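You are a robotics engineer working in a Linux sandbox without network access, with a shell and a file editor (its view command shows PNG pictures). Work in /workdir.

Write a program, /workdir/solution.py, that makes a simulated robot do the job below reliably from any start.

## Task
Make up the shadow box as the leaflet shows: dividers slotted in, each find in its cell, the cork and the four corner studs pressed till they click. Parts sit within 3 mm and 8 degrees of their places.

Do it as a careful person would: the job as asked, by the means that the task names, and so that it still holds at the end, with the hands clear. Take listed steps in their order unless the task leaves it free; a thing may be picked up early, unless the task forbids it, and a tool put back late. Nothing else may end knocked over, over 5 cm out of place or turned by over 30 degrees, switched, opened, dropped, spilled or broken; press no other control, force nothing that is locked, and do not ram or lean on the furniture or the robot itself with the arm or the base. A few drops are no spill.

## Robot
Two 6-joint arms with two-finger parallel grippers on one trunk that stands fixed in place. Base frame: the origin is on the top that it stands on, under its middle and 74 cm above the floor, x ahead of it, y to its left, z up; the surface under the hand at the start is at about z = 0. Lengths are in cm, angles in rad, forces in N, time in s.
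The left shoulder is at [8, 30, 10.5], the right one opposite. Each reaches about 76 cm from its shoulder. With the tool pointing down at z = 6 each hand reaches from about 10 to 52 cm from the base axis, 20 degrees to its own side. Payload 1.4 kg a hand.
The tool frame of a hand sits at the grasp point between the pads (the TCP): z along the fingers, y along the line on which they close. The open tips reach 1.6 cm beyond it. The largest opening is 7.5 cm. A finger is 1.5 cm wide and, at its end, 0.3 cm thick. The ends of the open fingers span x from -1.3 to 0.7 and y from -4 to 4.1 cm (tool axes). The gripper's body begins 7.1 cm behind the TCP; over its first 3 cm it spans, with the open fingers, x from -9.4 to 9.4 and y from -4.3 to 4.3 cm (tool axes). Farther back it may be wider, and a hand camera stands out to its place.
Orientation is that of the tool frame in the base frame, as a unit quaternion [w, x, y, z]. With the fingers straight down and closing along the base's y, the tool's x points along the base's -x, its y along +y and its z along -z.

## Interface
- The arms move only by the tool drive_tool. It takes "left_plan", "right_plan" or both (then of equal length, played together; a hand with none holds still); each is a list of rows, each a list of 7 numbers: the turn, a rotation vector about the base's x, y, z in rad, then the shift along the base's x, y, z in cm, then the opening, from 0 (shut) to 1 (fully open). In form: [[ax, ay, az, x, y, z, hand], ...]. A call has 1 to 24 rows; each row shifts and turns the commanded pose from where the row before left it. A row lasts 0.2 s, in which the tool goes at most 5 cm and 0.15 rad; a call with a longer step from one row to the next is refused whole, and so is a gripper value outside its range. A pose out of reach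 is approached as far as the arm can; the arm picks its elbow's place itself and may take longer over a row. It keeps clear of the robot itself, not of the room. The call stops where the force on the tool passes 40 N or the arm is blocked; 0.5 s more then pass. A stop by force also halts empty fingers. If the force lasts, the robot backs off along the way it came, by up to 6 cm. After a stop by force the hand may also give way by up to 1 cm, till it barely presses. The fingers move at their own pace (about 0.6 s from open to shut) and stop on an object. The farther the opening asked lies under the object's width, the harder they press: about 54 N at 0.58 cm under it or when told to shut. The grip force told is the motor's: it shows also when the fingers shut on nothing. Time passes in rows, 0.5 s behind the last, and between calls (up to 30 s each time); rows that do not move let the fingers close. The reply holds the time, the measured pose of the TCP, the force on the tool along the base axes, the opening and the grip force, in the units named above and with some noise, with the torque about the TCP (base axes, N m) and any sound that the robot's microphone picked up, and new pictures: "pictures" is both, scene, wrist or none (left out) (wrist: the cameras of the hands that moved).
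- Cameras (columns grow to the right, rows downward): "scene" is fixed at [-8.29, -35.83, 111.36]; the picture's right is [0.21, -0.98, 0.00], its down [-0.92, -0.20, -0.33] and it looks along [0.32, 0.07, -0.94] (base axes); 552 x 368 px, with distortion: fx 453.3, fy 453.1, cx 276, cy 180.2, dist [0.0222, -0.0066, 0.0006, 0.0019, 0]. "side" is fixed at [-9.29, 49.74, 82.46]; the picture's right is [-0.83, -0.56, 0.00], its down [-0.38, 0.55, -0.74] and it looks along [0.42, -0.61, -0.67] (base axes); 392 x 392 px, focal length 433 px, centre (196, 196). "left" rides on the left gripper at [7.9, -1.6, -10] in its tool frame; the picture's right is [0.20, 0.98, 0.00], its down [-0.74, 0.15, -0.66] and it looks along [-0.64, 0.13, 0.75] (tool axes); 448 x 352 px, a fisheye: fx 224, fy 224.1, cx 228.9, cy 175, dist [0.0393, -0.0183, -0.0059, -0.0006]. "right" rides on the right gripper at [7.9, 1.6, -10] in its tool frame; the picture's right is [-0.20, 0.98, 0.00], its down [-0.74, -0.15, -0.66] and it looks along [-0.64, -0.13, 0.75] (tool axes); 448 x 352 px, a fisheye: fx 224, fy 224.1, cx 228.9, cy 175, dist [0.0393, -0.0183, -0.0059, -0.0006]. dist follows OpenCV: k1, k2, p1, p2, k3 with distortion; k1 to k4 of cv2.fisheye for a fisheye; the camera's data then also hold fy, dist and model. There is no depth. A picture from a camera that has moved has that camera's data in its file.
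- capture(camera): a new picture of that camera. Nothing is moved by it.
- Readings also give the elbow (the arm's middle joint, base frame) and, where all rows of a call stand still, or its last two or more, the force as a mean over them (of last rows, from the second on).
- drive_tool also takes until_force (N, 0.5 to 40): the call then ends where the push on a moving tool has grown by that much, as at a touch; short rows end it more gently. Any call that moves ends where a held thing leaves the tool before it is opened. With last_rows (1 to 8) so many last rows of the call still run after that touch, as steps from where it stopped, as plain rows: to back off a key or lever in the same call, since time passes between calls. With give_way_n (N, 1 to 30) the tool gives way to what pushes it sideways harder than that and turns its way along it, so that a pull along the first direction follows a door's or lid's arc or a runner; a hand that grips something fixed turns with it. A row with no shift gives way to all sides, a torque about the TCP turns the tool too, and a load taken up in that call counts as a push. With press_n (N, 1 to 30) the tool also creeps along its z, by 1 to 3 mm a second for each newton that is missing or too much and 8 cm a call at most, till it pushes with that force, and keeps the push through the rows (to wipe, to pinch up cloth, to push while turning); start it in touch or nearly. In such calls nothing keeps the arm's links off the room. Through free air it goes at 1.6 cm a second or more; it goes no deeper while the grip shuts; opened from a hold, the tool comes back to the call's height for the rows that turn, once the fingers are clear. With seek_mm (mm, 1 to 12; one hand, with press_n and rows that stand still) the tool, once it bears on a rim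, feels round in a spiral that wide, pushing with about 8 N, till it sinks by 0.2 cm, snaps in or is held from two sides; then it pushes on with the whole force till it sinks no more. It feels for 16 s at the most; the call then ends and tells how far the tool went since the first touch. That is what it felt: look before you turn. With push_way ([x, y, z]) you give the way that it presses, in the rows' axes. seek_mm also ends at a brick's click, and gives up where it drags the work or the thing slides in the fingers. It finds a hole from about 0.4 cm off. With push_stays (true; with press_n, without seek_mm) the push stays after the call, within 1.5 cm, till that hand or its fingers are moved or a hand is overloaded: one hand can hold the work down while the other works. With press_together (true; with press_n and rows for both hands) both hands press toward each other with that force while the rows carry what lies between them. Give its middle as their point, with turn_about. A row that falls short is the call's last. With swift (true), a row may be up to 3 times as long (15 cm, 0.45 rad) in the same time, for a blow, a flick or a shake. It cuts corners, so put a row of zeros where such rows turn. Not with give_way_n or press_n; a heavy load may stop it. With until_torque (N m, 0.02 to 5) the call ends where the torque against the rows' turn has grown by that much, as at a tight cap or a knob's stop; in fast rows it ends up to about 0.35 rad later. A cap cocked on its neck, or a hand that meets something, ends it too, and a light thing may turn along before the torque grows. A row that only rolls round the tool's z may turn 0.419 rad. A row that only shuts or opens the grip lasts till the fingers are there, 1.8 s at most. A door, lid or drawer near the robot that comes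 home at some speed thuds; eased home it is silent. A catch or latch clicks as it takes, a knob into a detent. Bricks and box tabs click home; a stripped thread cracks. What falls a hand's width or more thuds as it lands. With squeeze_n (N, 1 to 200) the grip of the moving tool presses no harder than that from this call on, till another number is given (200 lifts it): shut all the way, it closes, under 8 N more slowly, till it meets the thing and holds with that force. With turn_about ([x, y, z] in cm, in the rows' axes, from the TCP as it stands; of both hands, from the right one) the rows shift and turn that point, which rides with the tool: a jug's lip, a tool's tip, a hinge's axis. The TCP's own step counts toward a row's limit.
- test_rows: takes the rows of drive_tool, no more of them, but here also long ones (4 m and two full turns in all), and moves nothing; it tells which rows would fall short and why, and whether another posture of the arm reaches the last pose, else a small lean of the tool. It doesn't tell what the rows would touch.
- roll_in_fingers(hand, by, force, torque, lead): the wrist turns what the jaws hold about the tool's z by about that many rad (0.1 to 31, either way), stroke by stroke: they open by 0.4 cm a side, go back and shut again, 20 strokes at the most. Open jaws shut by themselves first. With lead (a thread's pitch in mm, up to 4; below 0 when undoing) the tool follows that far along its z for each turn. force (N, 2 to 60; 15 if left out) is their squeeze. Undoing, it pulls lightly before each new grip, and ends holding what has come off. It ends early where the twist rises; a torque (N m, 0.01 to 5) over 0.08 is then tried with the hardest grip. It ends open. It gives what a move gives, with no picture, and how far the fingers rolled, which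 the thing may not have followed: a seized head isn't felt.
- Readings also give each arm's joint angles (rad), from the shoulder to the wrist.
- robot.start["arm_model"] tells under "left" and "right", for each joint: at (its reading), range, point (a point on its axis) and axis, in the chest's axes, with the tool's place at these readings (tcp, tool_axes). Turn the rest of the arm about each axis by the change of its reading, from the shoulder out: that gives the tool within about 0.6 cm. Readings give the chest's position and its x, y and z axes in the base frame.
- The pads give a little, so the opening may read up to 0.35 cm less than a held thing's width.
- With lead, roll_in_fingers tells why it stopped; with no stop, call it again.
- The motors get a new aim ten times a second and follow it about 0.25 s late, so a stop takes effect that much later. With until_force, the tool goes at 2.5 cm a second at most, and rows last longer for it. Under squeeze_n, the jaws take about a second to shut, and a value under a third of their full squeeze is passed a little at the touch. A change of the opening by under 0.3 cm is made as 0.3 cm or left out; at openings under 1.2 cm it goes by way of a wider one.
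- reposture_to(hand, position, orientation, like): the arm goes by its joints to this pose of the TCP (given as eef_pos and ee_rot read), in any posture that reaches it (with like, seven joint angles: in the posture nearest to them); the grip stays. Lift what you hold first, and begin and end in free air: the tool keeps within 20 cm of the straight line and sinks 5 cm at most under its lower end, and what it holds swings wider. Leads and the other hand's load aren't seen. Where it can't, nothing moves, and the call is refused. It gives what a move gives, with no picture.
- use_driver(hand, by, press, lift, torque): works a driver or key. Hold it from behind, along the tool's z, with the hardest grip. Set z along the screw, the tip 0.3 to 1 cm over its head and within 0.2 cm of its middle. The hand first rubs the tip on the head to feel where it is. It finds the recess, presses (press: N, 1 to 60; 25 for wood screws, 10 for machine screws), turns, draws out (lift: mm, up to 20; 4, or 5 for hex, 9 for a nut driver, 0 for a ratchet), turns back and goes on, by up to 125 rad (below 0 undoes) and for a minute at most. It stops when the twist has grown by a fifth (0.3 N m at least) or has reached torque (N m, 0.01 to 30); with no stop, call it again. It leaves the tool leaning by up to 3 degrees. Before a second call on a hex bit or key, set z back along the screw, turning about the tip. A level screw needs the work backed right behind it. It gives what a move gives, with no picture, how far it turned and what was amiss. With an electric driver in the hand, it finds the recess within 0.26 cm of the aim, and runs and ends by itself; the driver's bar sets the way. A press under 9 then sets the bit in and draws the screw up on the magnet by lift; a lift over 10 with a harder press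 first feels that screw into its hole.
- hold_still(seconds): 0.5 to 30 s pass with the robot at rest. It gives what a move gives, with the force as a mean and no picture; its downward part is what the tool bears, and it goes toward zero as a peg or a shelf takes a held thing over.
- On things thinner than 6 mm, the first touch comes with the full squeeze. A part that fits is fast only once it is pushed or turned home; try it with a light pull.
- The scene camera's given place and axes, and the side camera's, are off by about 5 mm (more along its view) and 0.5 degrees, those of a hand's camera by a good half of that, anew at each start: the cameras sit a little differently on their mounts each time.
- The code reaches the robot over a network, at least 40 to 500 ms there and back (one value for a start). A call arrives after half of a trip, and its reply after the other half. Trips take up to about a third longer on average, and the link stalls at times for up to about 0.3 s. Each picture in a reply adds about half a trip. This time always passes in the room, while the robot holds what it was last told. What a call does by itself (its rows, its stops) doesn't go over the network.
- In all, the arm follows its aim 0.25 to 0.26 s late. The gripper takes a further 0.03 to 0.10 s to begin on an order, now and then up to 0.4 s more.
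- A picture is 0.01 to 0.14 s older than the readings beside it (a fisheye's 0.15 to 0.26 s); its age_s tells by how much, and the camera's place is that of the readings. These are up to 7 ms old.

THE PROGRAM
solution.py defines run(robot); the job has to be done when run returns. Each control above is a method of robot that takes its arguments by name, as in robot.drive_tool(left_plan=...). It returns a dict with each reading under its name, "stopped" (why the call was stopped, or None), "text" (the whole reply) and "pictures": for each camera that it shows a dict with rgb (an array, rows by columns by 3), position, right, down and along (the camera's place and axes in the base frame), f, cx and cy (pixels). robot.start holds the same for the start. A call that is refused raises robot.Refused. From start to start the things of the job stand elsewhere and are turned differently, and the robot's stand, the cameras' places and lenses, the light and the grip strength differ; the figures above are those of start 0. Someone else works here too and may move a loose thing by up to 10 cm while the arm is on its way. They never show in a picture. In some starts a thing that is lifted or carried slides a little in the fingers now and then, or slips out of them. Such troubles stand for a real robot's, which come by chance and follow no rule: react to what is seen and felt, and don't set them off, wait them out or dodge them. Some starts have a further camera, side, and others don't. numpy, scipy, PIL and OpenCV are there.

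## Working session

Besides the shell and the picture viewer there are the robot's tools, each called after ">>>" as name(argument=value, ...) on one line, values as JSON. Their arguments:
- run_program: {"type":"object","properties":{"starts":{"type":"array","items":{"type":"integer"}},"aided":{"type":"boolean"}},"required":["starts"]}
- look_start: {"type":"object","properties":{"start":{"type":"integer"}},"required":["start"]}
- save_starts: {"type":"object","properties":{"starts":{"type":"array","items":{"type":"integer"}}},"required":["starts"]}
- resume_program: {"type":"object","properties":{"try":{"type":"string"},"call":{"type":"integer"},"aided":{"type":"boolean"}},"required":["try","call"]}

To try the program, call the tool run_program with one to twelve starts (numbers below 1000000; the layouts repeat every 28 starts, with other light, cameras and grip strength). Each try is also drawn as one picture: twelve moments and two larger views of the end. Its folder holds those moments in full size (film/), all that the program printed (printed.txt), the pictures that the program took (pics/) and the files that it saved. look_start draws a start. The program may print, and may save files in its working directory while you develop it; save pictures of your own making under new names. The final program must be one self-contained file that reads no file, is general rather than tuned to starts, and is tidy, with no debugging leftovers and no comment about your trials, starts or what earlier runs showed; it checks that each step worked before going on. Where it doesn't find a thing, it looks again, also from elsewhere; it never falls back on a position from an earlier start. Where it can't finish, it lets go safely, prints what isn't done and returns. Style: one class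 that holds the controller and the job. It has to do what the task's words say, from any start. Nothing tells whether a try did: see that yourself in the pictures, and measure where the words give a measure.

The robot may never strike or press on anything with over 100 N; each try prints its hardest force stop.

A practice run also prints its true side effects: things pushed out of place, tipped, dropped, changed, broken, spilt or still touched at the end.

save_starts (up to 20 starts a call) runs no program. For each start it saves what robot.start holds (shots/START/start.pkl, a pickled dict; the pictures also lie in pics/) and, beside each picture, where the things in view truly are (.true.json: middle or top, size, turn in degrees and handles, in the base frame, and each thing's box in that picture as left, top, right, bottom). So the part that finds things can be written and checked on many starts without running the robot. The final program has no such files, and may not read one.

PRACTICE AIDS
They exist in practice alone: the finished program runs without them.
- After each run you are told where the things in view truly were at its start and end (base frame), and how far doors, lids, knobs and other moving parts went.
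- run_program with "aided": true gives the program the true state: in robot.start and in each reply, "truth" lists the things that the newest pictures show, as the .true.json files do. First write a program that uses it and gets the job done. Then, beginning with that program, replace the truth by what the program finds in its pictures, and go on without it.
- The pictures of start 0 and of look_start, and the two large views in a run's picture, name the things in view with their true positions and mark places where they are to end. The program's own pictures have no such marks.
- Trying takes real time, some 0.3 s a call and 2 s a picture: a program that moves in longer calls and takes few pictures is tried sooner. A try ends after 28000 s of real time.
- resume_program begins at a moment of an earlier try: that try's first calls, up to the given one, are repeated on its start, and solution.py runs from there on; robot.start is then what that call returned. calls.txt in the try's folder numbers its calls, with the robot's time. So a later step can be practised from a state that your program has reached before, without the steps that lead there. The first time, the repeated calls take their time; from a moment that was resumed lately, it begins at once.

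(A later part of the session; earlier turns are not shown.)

View /workdir/v/a.png

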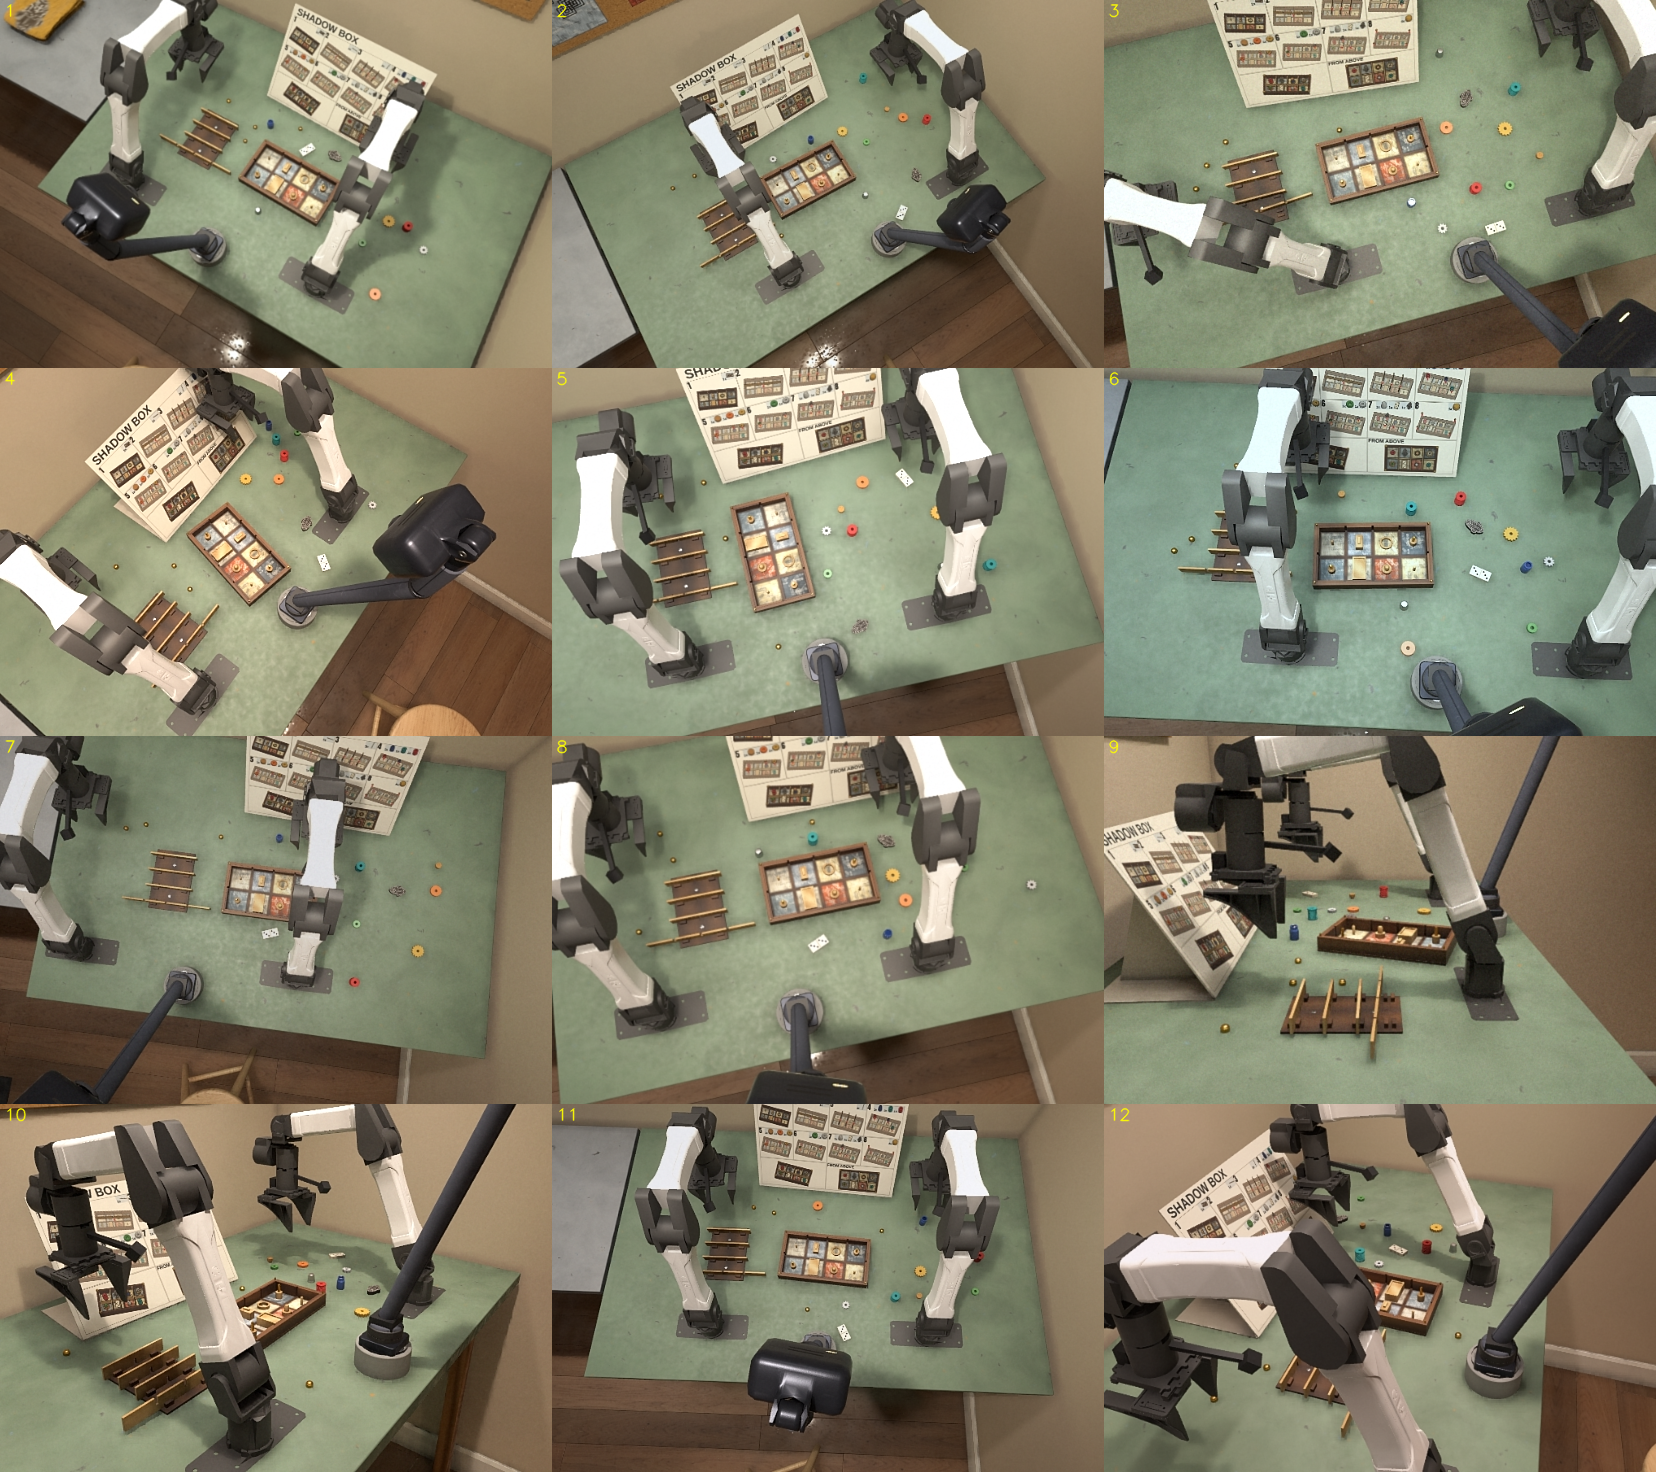

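View /workdir/v/b.png

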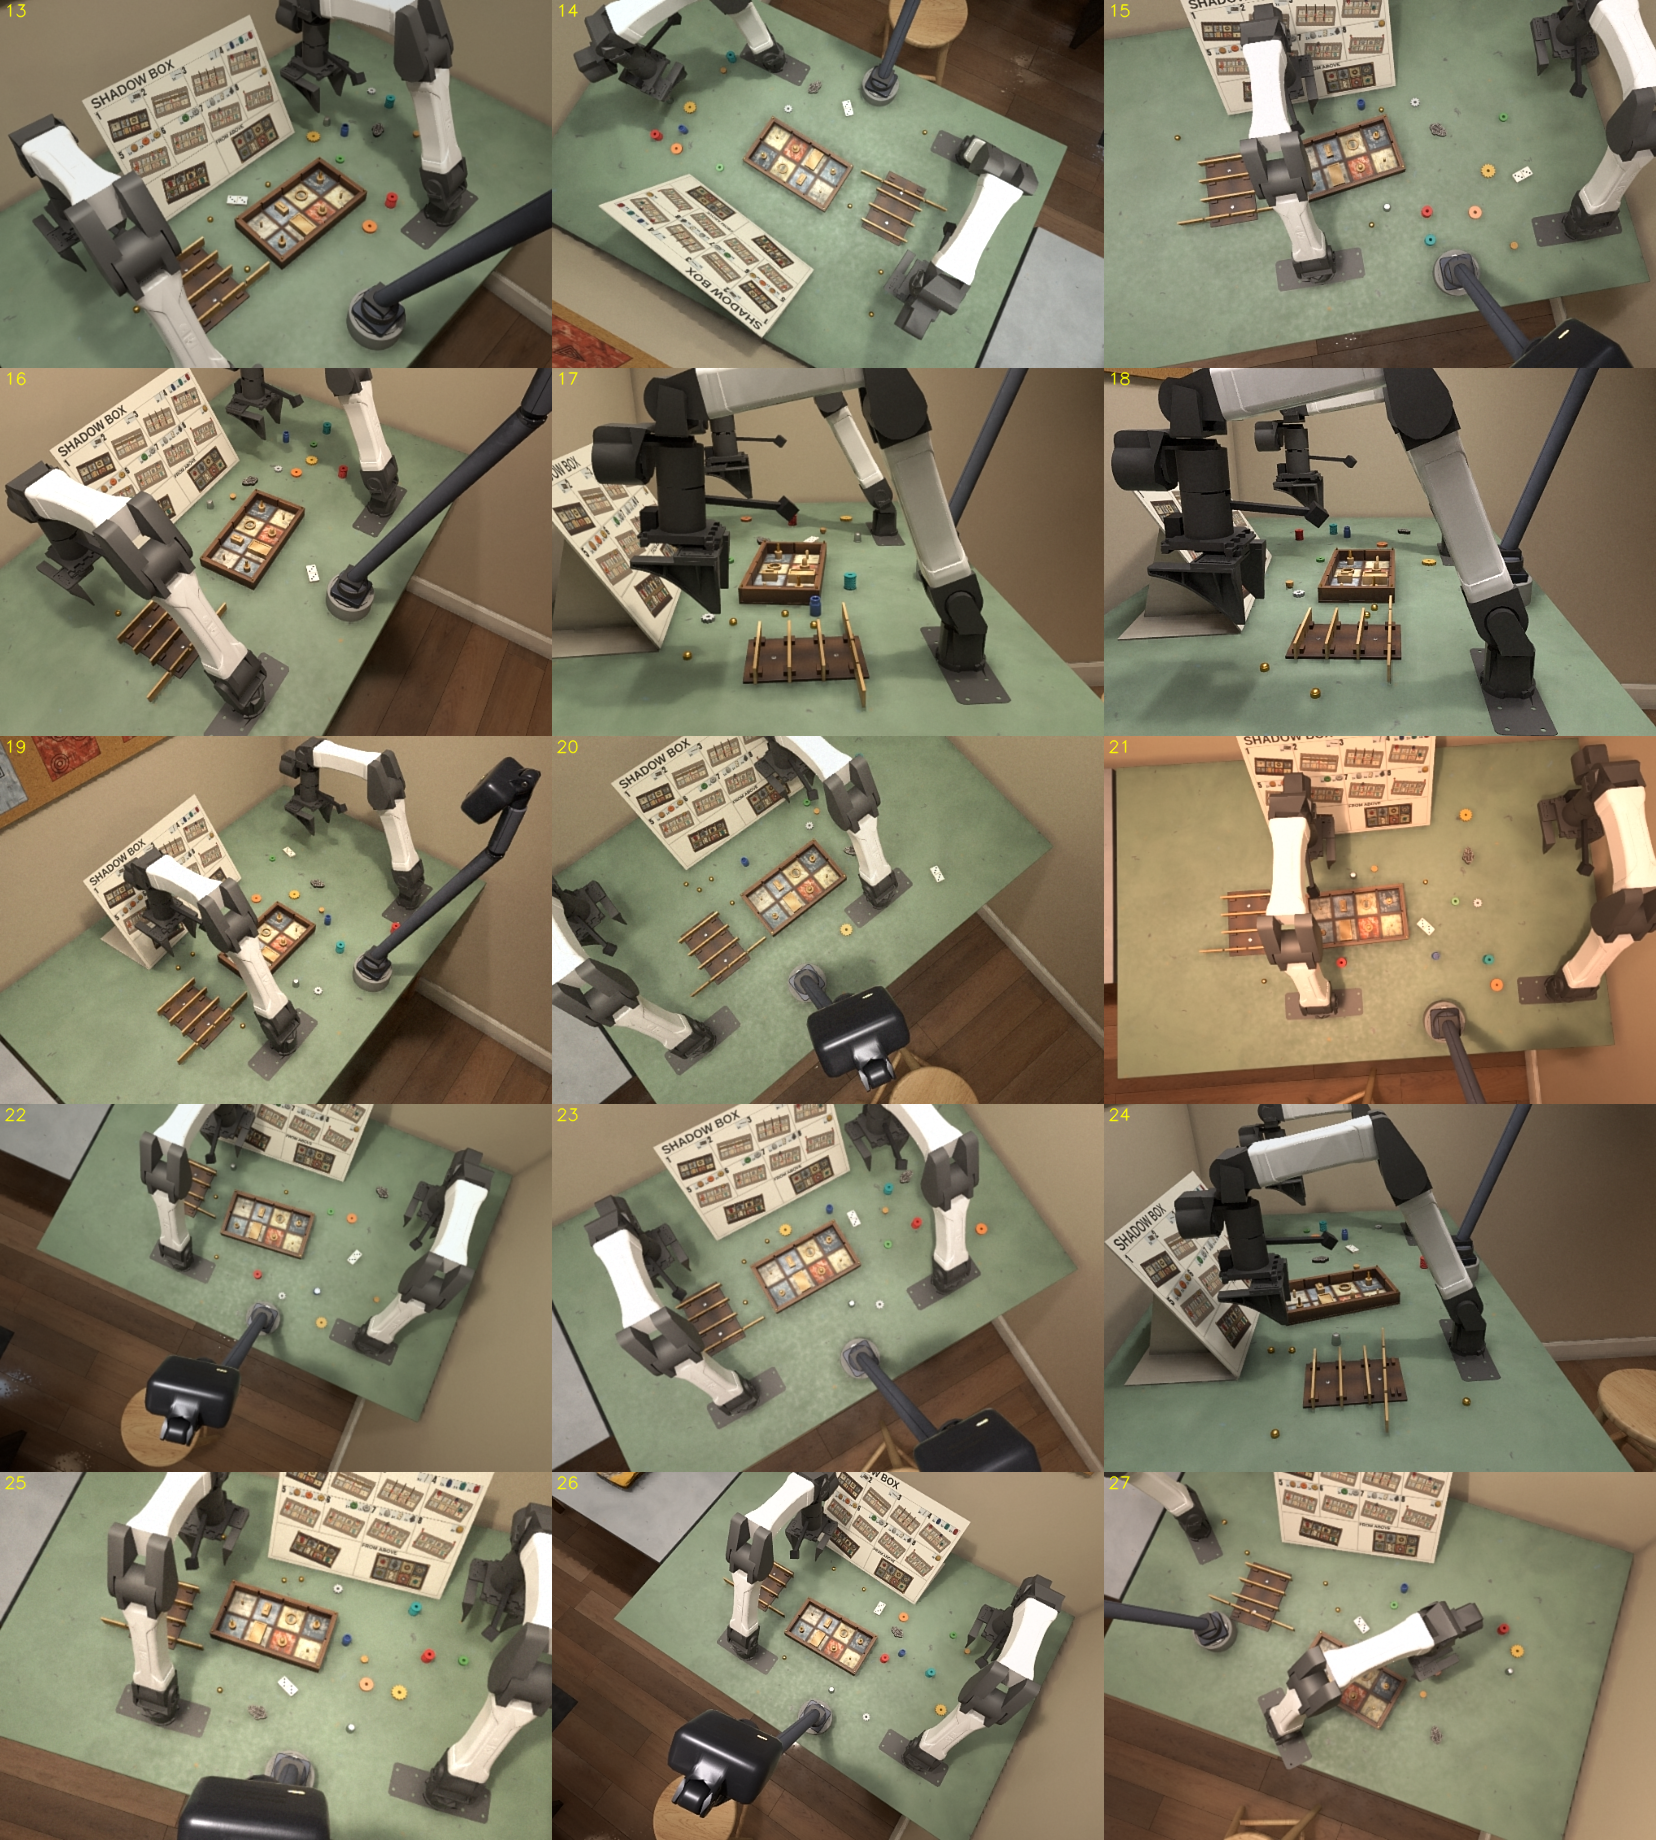

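```bash
cd /workdir; python3 - <<'E'
import pickle,numpy as np,json,glob
for i in range(28):
    d=pickle.load(open(f'shots/{i}/start.pkl','rb'))
    p=d['pictures']
    print(i,d['left_eef_pos'],d['right_eef_pos'],list(p),p['scene']['position'],p['scene']['f'],p['scene'].get('model'),p['scene']['rgb'].shape,p['right']['f'],p['right']['cx'],p['right']['cy'],p['right']['dist'],p['left']['f'], d['chest position'])
E
cat > tools/base.py <<'E'
import numpy as np, cv2, os, sys, time, pickle
from scipy.spatial.transform import Rotation as Rot
def quat2R(q): return Rot.from_quat([q[1],q[2],q[3],q[0]]).as_matrix()
DOWN=np.diag([-1.,1,-1])
def Rz(a): return Rot.from_rotvec([0,0,a]).as_matrix()
def Ry(a): return Rot.from_rotvec([0,a,0]).as_matrix()
def Rx(a): return Rot.from_rotvec([a,0,0]).as_matrix()
class X:
    def __init__(s,robot):
        s.r=robot; s.last=robot.start; s.n=0
        s.cmd={h:[np.array(robot.start[h+'_eef_pos'],float),quat2R(robot.start[h+'_ee_rot'])] for h in('left','right')}
        s.op={'left':1.,'right':1.}
    def pose(s,h): return np.array(s.last[h+'_eef_pos'],float),quat2R(s.last[h+'_ee_rot'])
    def go(s,h,p,R=None,op=None,step=3.,extra=0,**kw):
        p0,R0=s.cmd[h]
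        if R is None: R=R0
        if op is not None: s.op[h]=op
        p=np.array(p,float)
        rv=Rot.from_matrix(R@R0.T).as_rotvec()
        n=max(1,int(np.ceil(max(np.linalg.norm(p-p0)/step,np.linalg.norm(rv)/0.14))))
        rows=[[*map(float,rv/n),*map(float,(p-p0)/n),s.op[h]]]*n+[[0,0,0,0,0,0,s.op[h]]]*extra
        while rows:
            s.last=s.r.drive_tool(**{h+'_plan':rows[:24]},**kw); rows=rows[24:]
        s.cmd[h]=[p,R]
        q,Q=s.pose(h)
        print(h,'t',s.last['time'],'cmd',p.round(2),'err',(q-p).round(2),np.degrees(Rot.from_matrix(Q@R.T).as_rotvec()).round(2),'F',s.last[h+'_force'],s.last['stopped'])
        return s.last
    def snap(s,c,name=None):
        r=s.r.capture(camera=c)
        s.n+=1
        pickle.dump(dict(r),open(f'{name or s.n}_{c}.pkl','wb'))
        return r
E
cat tools/base.py > solution.py; cat >> solution.py <<'E'
def run(robot):
    print(os.getcwd(),os.listdir('.'),os.path.exists('/workdir/tools'),os.cpu_count(), sys.version)
    x=X(robot)
    h='right'
    x.go(h,[30,-22,22],DOWN)
    print(x.last['text'])
    r=x.snap(h); print(r.keys()); print(r['text'])
    # leaflet
    for p,a in (([38,-17,27],-0.5),([44,-10,27],-0.5),([44,7,27],-0.5),([44,-10,19],-0.35),([46,-10,32],-0.55),([46,7,32],-0.55)):
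        x.go(h,p,Ry(a)@DOWN); x.snap(h)
    x.go(h,[33,-5,20],DOWN); x.snap(h)
    for p in ([35,0,12],[35,-7,9],[35,6,9]):
        x.go(h,p,DOWN); x.snap(h)
    x.snap('scene')
    for i in range(3): x.go(h,[35,6,9],DOWN)
E
```

```text
0 [39.66, 29.69, 11.7] [39.63, -29.66, 12.22] ['scene', 'right', 'left', 'side'] [ -8.29 -35.83 111.36] 453.3 radial (368, 552, 3) 224.0 228.9 175.0 [ 0.0393 -0.0183 -0.0059 -0.0006] 224.0 [-0.0, 0.01, 10.51]
1 [39.66, 29.63, 11.74] [39.68, -29.69, 12.2] ['scene', 'right', 'left', 'side'] [-19.71 -33.04 132.74] 497.4 radial (368, 552, 3) 224.0 228.9 175.0 [ 0.0393 -0.0183 -0.0059 -0.0006] 224.0 [-0.0, 0.03, 10.5]
2 [39.8, 29.67, 11.11] [39.29, -29.7, 12.42] ['scene', 'right', 'left', 'side'] [-19.19  33.92 144.35] 497.4 radial (368, 552, 3) 224.0 228.9 175.0 [ 0.0393 -0.0183 -0.0059 -0.0006] 224.0 [-0.0, 0.02, 10.51]
3 [20.8, 62.1, 11.69] [39.45, -29.68, 12.35] ['scene', 'right', 'left', 'side'] [2.0000e-02 2.1420e+01 1.1336e+02] 497.4 radial (368, 552, 3) 224.0 228.9 175.0 [ 0.0393 -0.0183 -0.0059 -0.0006] 224.0 [0.01, -0.0, 10.5]
4 [39.55, 29.65, 11.78] [39.68, -29.69, 12.28] ['scene', 'right', 'left', 'side'] [-10.21  22.08 105.77] 418.2 radial (368, 552, 3) 224.0 228.9 175.0 [ 0.0393 -0.0183 -0.0059 -0.0006] 224.0 [0.01, 0.01, 10.5]
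5 [39.4, 29.73, 11.92] [39.8, -29.68, 12.2] ['scene', 'right', 'left', 'side'] [  0.66  -1.96 110.59] 475.8 radial (368, 552, 3) 224.0 228.9 175.0 [ 0.0393 -0.0183 -0.0059 -0.0006] 224.0 [0.0, 0.01, 10.5]
6 [39.55, 29.7, 11.66] [39.61, -29.7, 12.2] ['scene', 'right', 'left', 'side'] [-11.21  11.04 103.44] 497.4 radial (368, 552, 3) 224.0 228.9 175.0 [ 0.0393 -0.0183 -0.0059 -0.0006] 224.0 [0.0, -0.0, 10.48]
7 [39.8, 29.63, 10.52] [39.63, -29.66, 12.21] ['scene', 'right', 'left', 'side'] [  9.09 -23.41 117.29] 416.6 radial (368, 552, 3) 224.0 228.9 175.0 [ 0.0393 -0.0183 -0.0059 -0.0006] 224.0 [0.0, 0.02, 10.49]
8 [39.58, 29.69, 11.63] [39.78, -29.59, 12.14] ['scene', 'right', 'left', 'side'] [ -6.39  -4.33 110.25] 487.4 radial (368, 552, 3) 224.0 228.9 175.0 [ 0.0393 -0.0183 -0.0059 -0.0006] 224.0 [-0.01, 0.01, 10.5]
9 [39.27, 29.67, 11.99] [39.62, -29.62, 12.37] ['scene', 'right', 'left', 'side'] [ 22.86 104.28  35.72] 497.4 radial (368, 552, 3) 224.0 228.9 175.0 [ 0.0393 -0.0183 -0.0059 -0.0006] 224.0 [-0.0, -0.01, 10.48]
10 [39.6, 29.66, 12.08] [39.66, -29.68, 12.58] ['scene', 'right', 'left', 'side'] [-31.59  71.87  49.56] 484.9 radial (368, 552, 3) 224.0 228.9 175.0 [ 0.0393 -0.0183 -0.0059 -0.0006] 224.0 [-0.0, -0.02, 10.5]
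11 [39.58, 29.62, 11.73] [39.68, -29.67, 12.2] ['scene', 'right', 'left', 'side'] [-16.01  -3.76 106.47] 384.5 radial (368, 552, 3) 224.0 228.9 175.0 [ 0.0393 -0.0183 -0.0059 -0.0006] 224.0 [-0.01, -0.01, 10.5]
12 [39.46, 29.66, 12.0] [39.76, -29.63, 12.2] ['scene', 'right', 'left', 'side'] [ 2.19 65.52 68.81] 497.4 radial (368, 552, 3) 224.0 228.9 175.0 [ 0.0393 -0.0183 -0.0059 -0.0006] 224.0 [-0.0, 0.01, 10.49]
13 [39.67, 29.69, 11.63] [39.66, -29.69, 12.19] ['scene', 'right', 'left', 'side'] [-17.32  39.71  87.32] 494.8 radial (368, 552, 3) 224.0 228.9 175.0 [ 0.0393 -0.0183 -0.0059 -0.0006] 224.0 [0.01, 0.0, 10.5]
14 [39.7, 29.83, 11.4] [23.85, -49.49, 12.2] ['scene', 'right', 'left', 'side'] [ 49.57   8.61 109.22] 416.3 radial (368, 552, 3) 224.0 228.9 175.0 [ 0.0393 -0.0183 -0.0059 -0.0006] 224.0 [0.0, -0.01, 10.51]
15 [39.66, 29.67, 12.55] [39.91, -29.67, 12.86] ['scene', 'right', 'left', 'side'] [ -2.29  17.26 113.08] 487.7 radial (368, 552, 3) 224.0 228.9 175.0 [ 0.0393 -0.0183 -0.0059 -0.0006] 224.0 [0.02, 0.0, 10.51]
16 [39.83, 29.66, 11.73] [39.65, -29.71, 12.19] ['scene', 'right', 'left', 'side'] [-15.81  53.92  87.32] 455.4 radial (368, 552, 3) 224.0 228.9 175.0 [ 0.0393 -0.0183 -0.0059 -0.0006] 224.0 [-0.01, 0.0, 10.49]
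17 [39.53, 29.65, 11.97] [39.84, -29.7, 12.14] ['scene', 'right', 'left', 'side'] [29.75 91.48 39.46] 497.4 radial (368, 552, 3) 224.0 228.9 175.0 [ 0.0393 -0.0183 -0.0059 -0.0006] 224.0 [0.0, 0.01, 10.5]
18 [39.26, 29.65, 11.77] [39.75, -29.63, 12.24] ['scene', 'right', 'left', 'side'] [20.56 84.86 34.71] 471.5 radial (368, 552, 3) 224.0 228.9 175.0 [ 0.0393 -0.0183 -0.0059 -0.0006] 224.0 [0.0, -0.0, 10.5]
19 [39.76, 29.65, 12.05] [39.7, -29.65, 12.48] ['scene', 'right', 'left', 'side'] [-27.91  73.   113.51] 497.4 radial (368, 552, 3) 224.0 228.9 175.0 [ 0.0393 -0.0183 -0.0059 -0.0006] 224.0 [-0.01, 0.01, 10.5]
20 [39.68, 29.68, 11.69] [39.67, -29.67, 12.2] ['scene', 'right', 'left', 'side'] [ -7.38  -0.29 115.34] 426.9 radial (368, 552, 3) 224.0 228.9 175.0 [ 0.0393 -0.0183 -0.0059 -0.0006] 224.0 [0.01, -0.0, 10.5]
21 [39.74, 29.69, 10.96] [39.83, -29.69, 12.57] ['scene', 'right', 'left', 'side'] [ 17.51  14.41 110.36] 418.4 radial (368, 552, 3) 224.0 228.9 175.0 [ 0.0393 -0.0183 -0.0059 -0.0006] 224.0 [-0.01, -0.0, 10.52]
22 [39.61, 29.66, 11.65] [39.61, -29.68, 12.21] ['scene', 'right', 'left', 'side'] [ -1.36  -5.79 110.25] 366.4 radial (368, 552, 3) 224.0 228.9 175.0 [ 0.0393 -0.0183 -0.0059 -0.0006] 224.0 [0.0, 0.01, 10.51]
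23 [39.65, 29.67, 11.15] [39.79, -29.69, 12.1] ['scene', 'right', 'left', 'side'] [  3.33   6.66 108.6 ] 408.8 radial (368, 552, 3) 224.0 228.9 175.0 [ 0.0393 -0.0183 -0.0059 -0.0006] 224.0 [-0.01, 0.01, 10.5]
24 [39.66, 29.66, 11.11] [39.8, -29.72, 13.01] ['scene', 'right', 'left', 'side'] [29.66 98.18 51.24] 439.8 radial (368, 552, 3) 224.0 228.9 175.0 [ 0.0393 -0.0183 -0.0059 -0.0006] 224.0 [0.01, 0.01, 10.5]
25 [39.45, 29.69, 11.74] [39.66, -29.68, 12.22] ['scene', 'right', 'left', 'side'] [-11.8   -0.82 102.32] 483.3 radial (368, 552, 3) 224.0 228.9 175.0 [ 0.0393 -0.0183 -0.0059 -0.0006] 224.0 [0.0, 0.0, 10.5]
26 [39.71, 29.63, 11.69] [39.7, -29.73, 12.2] ['scene', 'right', 'left', 'side'] [ -5.84  -7.39 102.76] 337.5 radial (368, 552, 3) 224.0 228.9 175.0 [ 0.0393 -0.0183 -0.0059 -0.0006] 224.0 [-0.0, 0.01, 10.5]
27 [30.68, 29.69, 29.18] [39.75, -29.64, 12.4] ['scene', 'right', 'left', 'side'] [ 26.35 -43.55 112.68] 434.8 radial (368, 552, 3) 224.0 228.9 175.0 [ 0.0393 -0.0183 -0.0059 -0.0006] 224.0 [-0.01, 0.02, 10.51]
```

>>> look_start(start=11)

```text
time: 0.0
left_eef_pos: [39.58, 29.62, 11.73]
left_ee_rot: [-0.009, 0.001, 1.0, -0.002]
left_force: [0.6, 0.1, 0.0]
left_wrist_torque: [0.0, 0.0, -0.02]
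left_opening: 7.51
left_finger_force: 0.0
left_joint angles: [0.007, 0.438, 0.0, 1.323, 1.398, 1.566, 0.005]
left_elbow: [19.21, 29.91, 34.4]
right_eef_pos: [39.68, -29.67, 12.2]
right_ee_rot: [-0.013, 0.001, 1.0, 0.002]
right_force: [-0.7, -0.2, 0.1]
right_wrist_torque: [0.0, -0.05, 0.0]
right_opening: 7.51
right_finger_force: 0.1
right_joint angles: [0.007, 0.452, 0.0, 1.285, 1.429, 1.567, 0.009]
right_elbow: [19.51, -29.91, 34.21]
chest position: [-0.01, -0.01, 10.5]
chest axes: [[1.0, 0.0, 0.0], [0.0, 1.0, 0.0], [0.0, 0.0, 1.0]]
pictures: runs/003_start11/pics/000_scene.png, runs/003_start11/pics/000_right.png, runs/003_start11/pics/000_left.png, runs/003_start11/pics/000_side.png
```

>>> run_program(starts=[11], aided=true)

```text
start 11: the program ran to its end; ended at 27 s after 26 calls; force stops 0; side effects: sb bottle is still touched; picture: runs/004_start11/film.png
truly, at the start (base frame, cm): shadow box middle [27.0, -0.9, 2.1], turned -94.0 degrees; red spool middle [29.3, -45.9, 1.4], turned -128.0 degrees; teal spool middle [16.1, -21.4, 1.4], turned 142.0 degrees; tiny bottle middle [40.6, -30.3, 1.6], turned 152.0 degrees; large cog middle [24.5, -29.1, 0.4], turned -19.0 degrees; small cog middle [13.4, -7.4, 0.4], turned -55.0 degrees; large disc bead middle [45.2, 2.1, 0.4], turned -117.0 degrees; small disc bead middle [18.9, -44.5, 0.4], turned 126.0 degrees; domino middle [5.4, -7.1, 0.5], turned 117.0 degrees; resin mask middle [31.9, -37.1, 0.5], turned -49.0 degrees; thimble middle [16.5, -36.9, 1.1], turned -19.0 degrees; long divider middle [21.5, 28.3, 1.8], turned -90.0 degrees; short divider middle [26.0, 28.3, 1.8], turned -90.0 degrees; short divider middle [30.5, 28.3, 1.8], turned -90.0 degrees; short divider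 middle [35.0, 28.3, 1.8], turned -90.0 degrees; cork middle [16.8, -28.3, 0.7], turned 85.0 degrees
truly, at the end (base frame, cm): shadow box middle [27.0, -0.9, 2.1], turned -94.0 degrees; red spool middle [29.3, -45.9, 1.4], turned -128.0 degrees; teal spool middle [16.1, -21.4, 1.4], turned 142.0 degrees; tiny bottle middle [41.7, -28.5, 1.0], turned 142.0 degrees; large cog middle [24.5, -29.1, 0.4], turned -19.0 degrees; small cog middle [13.4, -7.4, 0.4], turned -55.0 degrees; large disc bead middle [45.2, 2.1, 0.4], turned -117.0 degrees; small disc bead middle [18.9, -44.5, 0.4], turned 126.0 degrees; domino middle [5.4, -7.1, 0.5], turned 117.0 degrees; resin mask middle [31.9, -37.1, 0.5], turned -49.0 degrees; thimble middle [16.5, -36.9, 1.1], turned -19.0 degrees; long divider middle [21.5, 28.3, 1.8], turned -90.0 degrees; short divider middle [26.0, 28.3, 1.8], turned -90.0 degrees; short divider middle [30.5, 28.3, 1.8], turned -90.0 degrees; short divider middle [35.0, 28.3, 1.8], turned -90.0 degrees; cork middle [16.8, -28.3, 0.7], turned 85.0 degrees
art11 ['.link', 'solution.py', 'printed.txt', 'pics'] True 2 3.13.15 (main, Aug  5 2026, 12:25:43) [GCC 15.3.0]
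right t 1.3 cmd [ 30. -22.  22.] err [ 5.38 -4.28 -5.43] [0.34 0.57 0.11] F [2.9, -0.2, 0.3] None
time: 1.3
left_eef_pos: [39.58, 29.6, 11.73]
left_ee_rot: [-0.009, 0.001, 1.0, -0.002]
left_force: [-0.9, 0.6, 0.1]
left_wrist_torque: [0.02, 0.04, 0.02]
left_opening: 7.51
left_finger_force: 0.0
left_joint angles: [0.009, 0.438, 0.0, 1.323, 1.398, 1.566, 0.005]
left_elbow: [19.21, 29.91, 34.4]
right_eef_pos: [35.38, -26.28, 16.57]
right_ee_rot: [-0.005, -0.001, 1.0, 0.003]
right_force: [2.9, -0.2, 0.3]
right_wrist_torque: [-0.02, 0.01, 0.02]
right_opening: 7.51
right_finger_force: 0.1
right_joint angles: [0.106, 0.286, 0.0, 1.337, 1.529, 1.564, 0.105]
right_elbow: [15.39, -29.0, 35.8]
right hand out of reach, approached as far as the arm can: row 3 (row 3: joint 4 at its end (1 is at the shoulder); short by 0.6 cm and 0.0 rad)
right joints allow a turn about the tool's z of: [1.92, -2.269]
chest position: [-0.01, -0.01, 10.5]
chest axes: [[1.0, 0.0, 0.0], [0.0, 1.0, 0.0], [0.0, 0.0, 1.0]]
dict_keys(['stopped', 'text', 'taken', 'truth', 'pictures'])
taken
right t 3.4 cmd [ 38. -17.  27.] err [ 5.06 -4.19 -5.84] [0.25 1.58 0.42] F [-3.3, -1.1, -2.7] None
right t 5.4 cmd [ 44. -10.  27.] err [ 5.14 -4.23 -5.35] [0.47 0.3  0.  ] F [-4.9, -2.5, -4.2] None
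right t 7.1 cmd [44.  7. 27.] err [  5.73 -17.1   -5.35] [ 1.25 -1.26  0.2 ] F [-1.9, -0.5, -3.1] None
right t 9.7 cmd [ 44. -10.  19.] err [  5.01 -17.45  -5.46] [ 0.25  0.47 -0.07] F [-0.4, 0.9, 0.0] None
right t 12.0 cmd [ 46. -10.  32.] err [  5.01 -17.46  -6.13] [0.47 0.08 0.01] F [1.3, -0.9, -0.5] None
right t 13.6 cmd [46.  7. 32.] err [  5.12 -31.51  -6.02] [ 0.68 -0.54  0.55] F [-0.8, 0.1, -0.7] None
right t 16.5 cmd [33. -5. 20.] err [  4.97 -31.68  -6.24] [ 0.46  0.   -0.11] F [2.4, 0.4, 1.4] None
right t 18.6 cmd [35.  0. 12.] err [  4.72 -31.75  -5.98] [ 0.57 -0.23 -0.11] F [0.8, 0.5, 0.8] None
right t 20.5 cmd [35. -7.  9.] err [  4.6  -31.49  -6.08] [0.57 0.57 0.  ] F [-1.9, 0.1, 0.7] None
right t 22.7 cmd [35.  6.  9.] err [  4.46 -31.9   -6.39] [ 0.23  1.03 -0.11] F [-1.3, -1.4, -0.2] None
right t 24.7 cmd [35.  6.  9.] err [  4.46 -31.88  -6.38] [0.23 1.03 0.  ] F [-1.5, -0.5, -1.2] None
right t 25.7 cmd [35.  6.  9.] err [  4.46 -31.88  -6.38] [0.23 1.03 0.  ] F [-0.5, -0.3, 0.2] None
right t 26.7 cmd [35.  6.  9.] err [  4.46 -31.87  -6.38] [0.23 1.03 0.  ] F [-1.4, -0.9, -0.3] None
```

View /workdir/runs/003_start11/pics/000_scene.png

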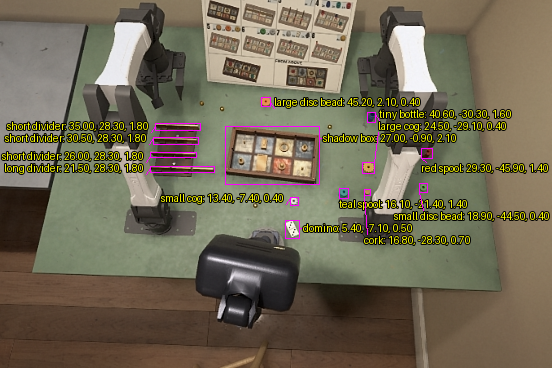

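```bash
cd /workdir; ls runs/004_start11 runs/004_start11/*/; cat runs/004_start11/calls.txt | head -30; python3 - <<'E'
import pickle,numpy as np
from scipy.spatial.transform import Rotation as Rot
np.set_printoptions(precision=3,suppress=True,linewidth=150)
for s in (0,3,27):
  d=pickle.load(open(f'shots/{s}/start.pkl','rb'))
  for h in ('left','right'):
    m=d['arm_model'][h]
    P=np.array(m['point']);A=np.array(m['axis']);q=np.array(m['at']);tcp=np.array(m['tcp']);T=np.array(m['tool_axes']).T
    # bring to zero
    for i in range(7):
        if not A[i].any(): continue
        R=Rot.from_rotvec(-q[i]*A[i]/np.linalg.norm(A[i])).as_matrix()
        P[i+1:]=(P[i+1:]-P[i])@R.T+P[i];A[i+1:]=A[i+1:]@R.T;tcp=R@(tcp-P[i])+P[i];T=R@T
    if s==0 or h=='left': print(s,h,np.hstack([P,A,np.array(m['range'])]),tcp,T,sep='\n')
E
```

```text
runs/004_start11:
10_right.pkl
11_right.pkl
12_scene.pkl
1_right.pkl
2_right.pkl
3_right.pkl
4_right.pkl
5_right.pkl
6_right.pkl
7_right.pkl
8_right.pkl
9_right.pkl
calls.txt
film
film.png
pics
printed.txt
solution.py

runs/004_start11/film/:
00_0s.png
01_0s.png
02_5s.png
03_5s.png
04_12s.png
05_12s.png
06_19s.png
07_19s.png
08_24s.png
09_24s.png
10_27s.png
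11_27s.png

runs/004_start11/pics/:
000_left.json
000_left.png
000_right.json
000_right.png
000_scene.json
000_scene.png
000_side.json
000_side.png
002_right.json
002_right.png
004_right.json
004_right.png
007_right.json
007_right.png
009_right.json
009_right.png
011_right.json
011_right.png
014_right.json
014_right.png
016_right.json
016_right.png
018_right.json
018_right.png
021_right.json
021_right.png
023_right.json
023_right.png
025_right.json
025_right.png
026_scene.json
026_scene.png
1 1.3 s drive_tool
2 1.6 s capture
3 3.4 s drive_tool
4 3.7 s capture
5 5.4 s drive_tool
6 5.8 s capture
7 7.1 s drive_tool
8 7.4 s capture
9 9.7 s drive_tool
10 10.0 s capture
11 12.0 s drive_tool
12 12.2 s capture
13 13.6 s drive_tool
14 13.9 s capture
15 16.5 s drive_tool
16 16.8 s capture
17 18.6 s drive_tool
18 18.9 s capture
19 20.5 s drive_tool
20 20.8 s capture
21 22.7 s drive_tool
22 23.1 s capture
23 23.5 s capture
24 24.7 s drive_tool
25 25.7 s drive_tool
26 26.7 s drive_tool
0
left
[[ 6.    30.    -4.09   0.     0.    -1.    -2.583  3.019]
 [ 8.    29.993  0.    -0.     1.     0.    -1.536  2.059]
 [ 8.    29.993  0.     0.     0.     0.     0.     0.   ]
 [ 7.995 29.997 26.398 -0.     1.    -0.     0.035  3.054]
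 [ 1.987 29.993 50.905 -0.     1.    -0.    -1.536  1.536]
 [-1.96  29.999 58.309 -1.    -0.    -0.     0.035  3.107]
 [ 1.99  26.472 58.305 -0.     1.     0.    -2.059  2.059]]
[ 6.395 13.368 58.308]
[[ 1. -0.  0.]
 [ 0. -0. -1.]
 [ 0.  1. -0.]]
0
right
[[  6.    -30.     -4.09    0.      0.      1.     -2.583   3.019]
 [  8.    -29.994   0.     -0.      1.      0.     -1.536   2.059]
 [  8.    -29.994   0.      0.      0.      0.      0.      0.   ]
 [  7.994 -29.995  26.406  -0.      1.      0.      0.035   3.054]
 [  2.    -30.001  50.912  -0.      1.     -0.     -1.536   1.536]
 [ -1.951 -29.997  58.308   1.      0.     -0.      0.035   3.107]
 [  2.005 -26.469  58.305  -0.      1.     -0.     -2.059   2.059]]
[  6.403 -13.365  58.307]
[[ 1.  0. -0.]
 [ 0. -0.  1.]
 [ 0. -1. -0.]]
3
left
[[ 6.    30.    -4.09   0.     0.    -1.    -2.583  3.019]
 [ 8.001 29.993 -0.    -0.     1.     0.    -1.536  2.059]
 [ 8.001 29.993 -0.     0.     0.     0.     0.     0.   ]
 [ 8.001 29.997 26.401 -0.     1.    -0.     0.035  3.054]
 [ 1.996 30.002 50.899 -0.     1.     0.    -1.536  1.536]
 [-1.954 29.995 58.304 -1.    -0.    -0.     0.035  3.107]
 [ 1.997 26.47  58.309 -0.     1.     0.    -2.059  2.059]]
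[ 6.396 13.372 58.312]
[[ 1. -0.  0.]
 [ 0. -0. -1.]
 [ 0.  1. -0.]]
27
left
[[ 6.    30.    -4.09   0.     0.    -1.    -2.583  3.019]
 [ 8.    30.     0.     0.     1.     0.    -1.536  2.059]
 [ 8.    30.     0.     0.     0.     0.     0.     0.   ]
 [ 8.001 29.997 26.406  0.     1.     0.     0.035  3.054]
 [ 2.006 29.999 50.905  0.     1.     0.    -1.536  1.536]
 [-1.943 29.997 58.305 -1.    -0.     0.     0.035  3.107]
 [ 2.008 26.466 58.304  0.     1.    -0.    -2.059  2.059]]
[ 6.407 13.369 58.301]
[[ 1.  0. -0.]
 [-0.  0. -1.]
 [-0.  1.  0.]]
```

View /workdir/runs/004_start11/film.png

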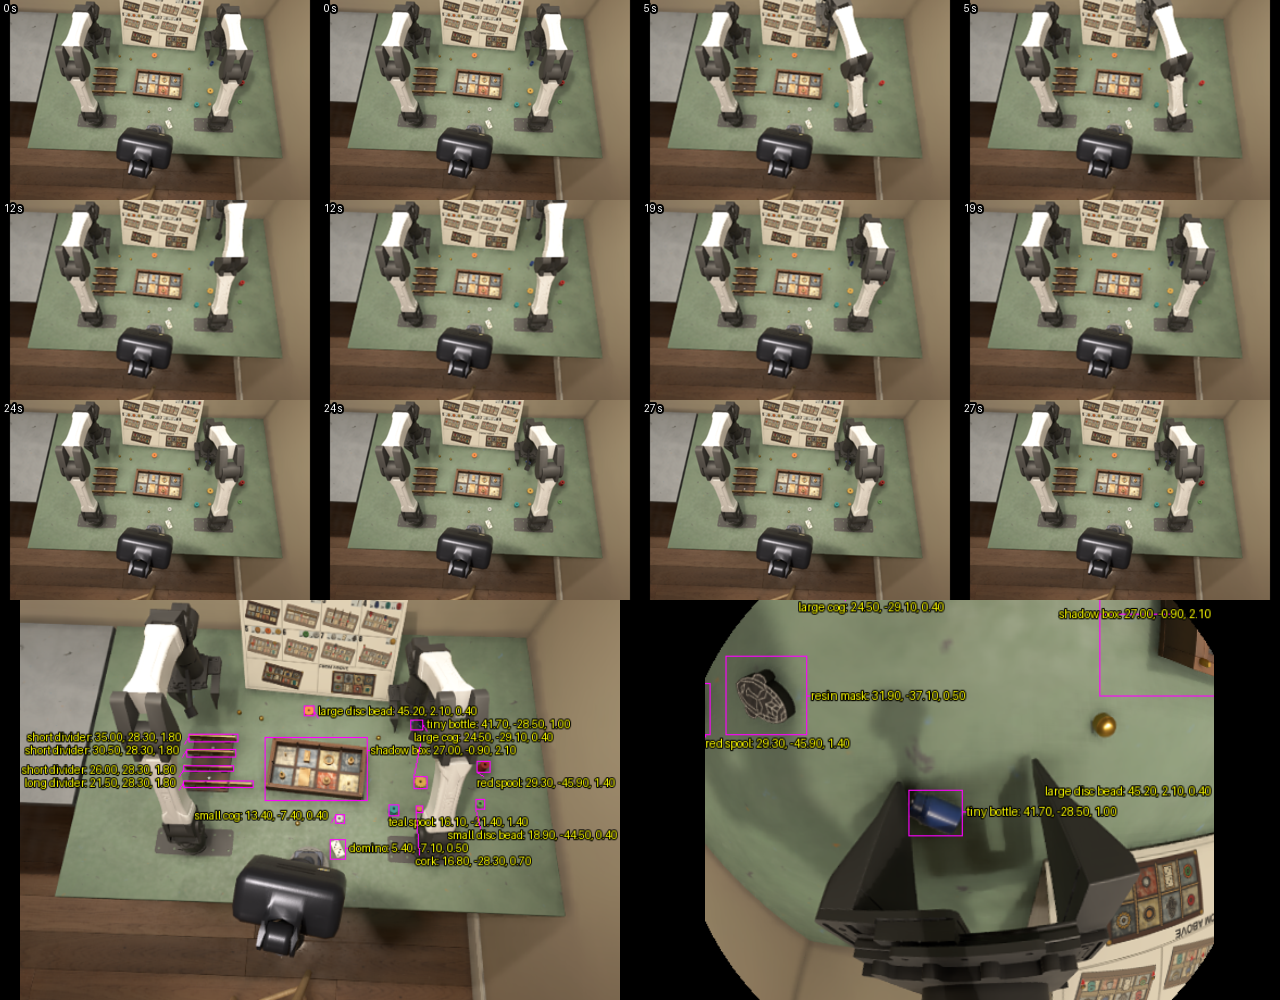

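```bash
cd /workdir; python3 -c "import torch" ; pip list 2>/dev/null | head -40; which gcc g++ cc
cat > tools/kin.py <<'E'
import numpy as np
from scipy.spatial.transform import Rotation as Rot
def quat2R(q): return Rot.from_quat([q[1],q[2],q[3],q[0]]).as_matrix()
DOWN=np.diag([-1.,1,-1])
def Rz(a): c,s=np.cos(a),np.sin(a); return np.array([[c,-s,0],[s,c,0],[0,0,1.]])
def Ry(a): c,s=np.cos(a),np.sin(a); return np.array([[c,0,s],[0,1,0],[-s,0,c]])
def Rx(a): c,s=np.cos(a),np.sin(a); return np.array([[1,0,0],[0,c,-s],[0,s,c]])
BASE={'left':np.array([6,30,10.5]),'right':np.array([6,-30,10.5])}
LO=np.array([-2.583,-1.536,0.035,-1.536,0.035,-2.059]); HI=np.array([3.019,2.059,3.054,1.536,3.107,2.059])
L1=26.4; L2=np.hypot(6,24.5); A2=np.arctan2(-6,24.5)
T0=np.array([[1,0,0],[0,0,1],[0,-1,0.]])
M=np.diag([1,-1,1.])
def fk(h,q):
    q=np.asarray(q,float)
    if len(q)==7: q=q[[0,1,3,4,5,6]]
    R=Rz(q[0]); p=R@[2,0,0]
    R=R@Ry(q[1]); p=p+R@[0,0,L1]
    R=R@Ry(q[2]); p=p+R@[-6,0,24.5]
    R=R@Ry(q[3]); p=p+R@[0,0,7.4]
    R=R@Rx(q[4])@Ry(-q[5])@T0
    p=p+R@[4.4,0,16.63]
    if h=='left': p=M@p; R=M@R@M
    return p+BASE[h],R
def ik(h,p,R):
    p=np.asarray(p,float)-BASE[h]
    if h=='left': p=M@p; R=M@R@M
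    W=p-R@[4.4,0,16.63]
    q1=np.arctan2(W[1],W[0])
    Q=Rz(-q1)@R; z=Q[:,2]
    phi=np.arctan2(z[0],z[2])%(2*np.pi); q6=np.arccos(np.clip(z[1],-1,1))
    S=(Ry(phi)@Rx(q6)).T@Q@T0.T
    q7=-np.arctan2(S[0,2],S[0,0])
    r=np.hypot(W[0],W[1])-2-7.4*np.sin(phi); zz=W[2]-7.4*np.cos(phi)
    c=(r*r+zz*zz-L1*L1-L2*L2)/(2*L1*L2)
    if abs(c)>1: return None
    e=np.arccos(c)
    q2=np.arctan2(r,zz)-np.arctan2(L2*np.sin(e),L1+L2*np.cos(e))
    q4=e-A2
    return np.array([q1,q2,q4,phi-q2-q4,q6,q7])
def margin(h,p,R):
    q=ik(h,p,R)
    return -1 if q is None else min((q-LO).min(),(HI-q).min())
if __name__=='__main__':
    import pickle
    np.set_printoptions(precision=3,suppress=True,linewidth=150)
    for s in (0,3,14,27):
        d=pickle.load(open(f'shots/{s}/start.pkl','rb'))
        for h in BASE:
            p,R=fk(h,d[h+'_joint angles']); print(p-d[h+'_eef_pos'],np.abs(R-quat2R(d[h+'_ee_rot'])).max(),ik(h,d[h+'_eef_pos'],quat2R(d[h+'_ee_rot']))-np.array(d[h+'_joint angles'])[[0,1,3,4,5,6]])
    for lean in (0,10,20,30,45):
      for roll in (0,90):
        out=[]
        for z in (1,3,6,9,12,15,18,22):
            rs=[r for r in np.arange(0,80,.5) if margin('right',[6+r,-30,z],Ry(-np.radians(lean))@Rz(np.radians(roll))@DOWN)>0.02]
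            out.append(f'z{z}:'+(f'{min(rs)}-{max(rs)}' if rs else '-'))
        print(lean,roll,*out)
E
python3 tools/kin.py
```

```text
[0.028 0.042 0.045] 0.01397985326116717 [-0.001  0.     0.002 -0.    -0.    -0.013]
[-0.    -0.056 -0.033] 0.013944848773301885 [ 0.    -0.001  0.    -0.     0.001 -0.014]
[ 6.432 -3.888 -0.089] 1.4637497856010406 [-0.     0.    -0.001  0.001 -0.     2.049]
[ 0.007 -0.053 -0.032] 0.01394081669470568 [-0.     0.    -0.002  0.002 -0.    -0.014]
[-0.019  0.094 -0.016] 0.018066928958215954 [-0.    -0.001 -0.    -0.001 -0.001 -0.018]
[ 3.792  4.379 -0.05 ] 0.9925114377513209 [ 0.001  0.001 -0.001  0.001  0.002  1.434]
[0.026 0.073 0.002] 0.017334143293284515 [ 0.    -0.001  0.001 -0.     0.    -0.017]
[ 0.033 -0.091  0.02 ] 0.013983605247347465 [ 0.001  0.     0.001  0.001 -0.    -0.015]
0 0 z1:0.0-46.5 z3:0.0-45.5 z6:1.0-44.0 z9:3.0-41.5 z12:6.5-38.5 z15:11.5-33.5 z18:- z22:-
0 90 z1:0.0-51.0 z3:0.0-50.0 z6:2.5-48.0 z9:6.0-46.0 z12:10.0-42.5 z15:15.0-37.5 z18:- z22:-
10 0 z1:0.0-51.0 z3:0.5-50.5 z6:1.5-49.0 z9:3.5-47.5 z12:5.5-45.5 z15:8.5-42.5 z18:13.0-38.0 z22:-
10 90 z1:0.0-55.5 z3:0.0-55.0 z6:4.0-53.5 z9:6.0-52.0 z12:8.5-50.0 z15:11.5-47.5 z18:15.5-43.5 z22:28.0-31.0
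20 0 z1:2.0-55.5 z3:2.0-54.5 z6:2.5-53.5 z9:3.5-52.5 z12:5.0-50.5 z15:7.0-48.5 z18:9.5-46.0 z22:14.5-41.0
20 90 z1:0.0-59.5 z3:0.0-59.0 z6:6.0-58.0 z9:7.5-57.0 z12:8.5-55.5 z15:10.5-53.5 z18:12.5-51.5 z22:16.5-47.0
30 0 z1:6.0-60.0 z3:5.0-59.0 z6:5.0-58.0 z9:5.0-57.0 z12:5.0-55.5 z15:5.5-53.5 z18:7.5-51.5 z22:10.5-48.5
30 90 z1:0.0-64.0 z3:0.0-63.5 z6:8.0-62.5 z9:9.0-61.5 z12:10.0-60.0 z15:11.0-58.5 z18:12.0-56.5 z22:14.0-54.0
45 0 z1:13.5-66.0 z3:12.5-65.5 z6:10.5-65.0 z9:9.0-64.0 z12:9.0-62.5 z15:9.0-61.0 z18:9.0-59.5 z22:9.0-56.5
45 90 z1:0.0-69.5 z3:0.0-69.5 z6:10.5-68.5 z9:12.0-68.0 z12:12.5-67.0 z15:13.0-65.5 z18:13.5-64.0 z22:14.0-61.5Traceback (most recent call last):
  File "<string>", line 1, in <module>
    import torch
ModuleNotFoundError: No module named 'torch'
which: no gcc in (/usr/local/sbin:/usr/local/bin:/usr/sbin:/usr/bin:/sbin:/bin)
which: no g++ in (/usr/local/sbin:/usr/local/bin:/usr/sbin:/usr/bin:/sbin:/bin)
which: no cc in (/usr/local/sbin:/usr/local/bin:/usr/sbin:/usr/bin:/sbin:/bin)
```

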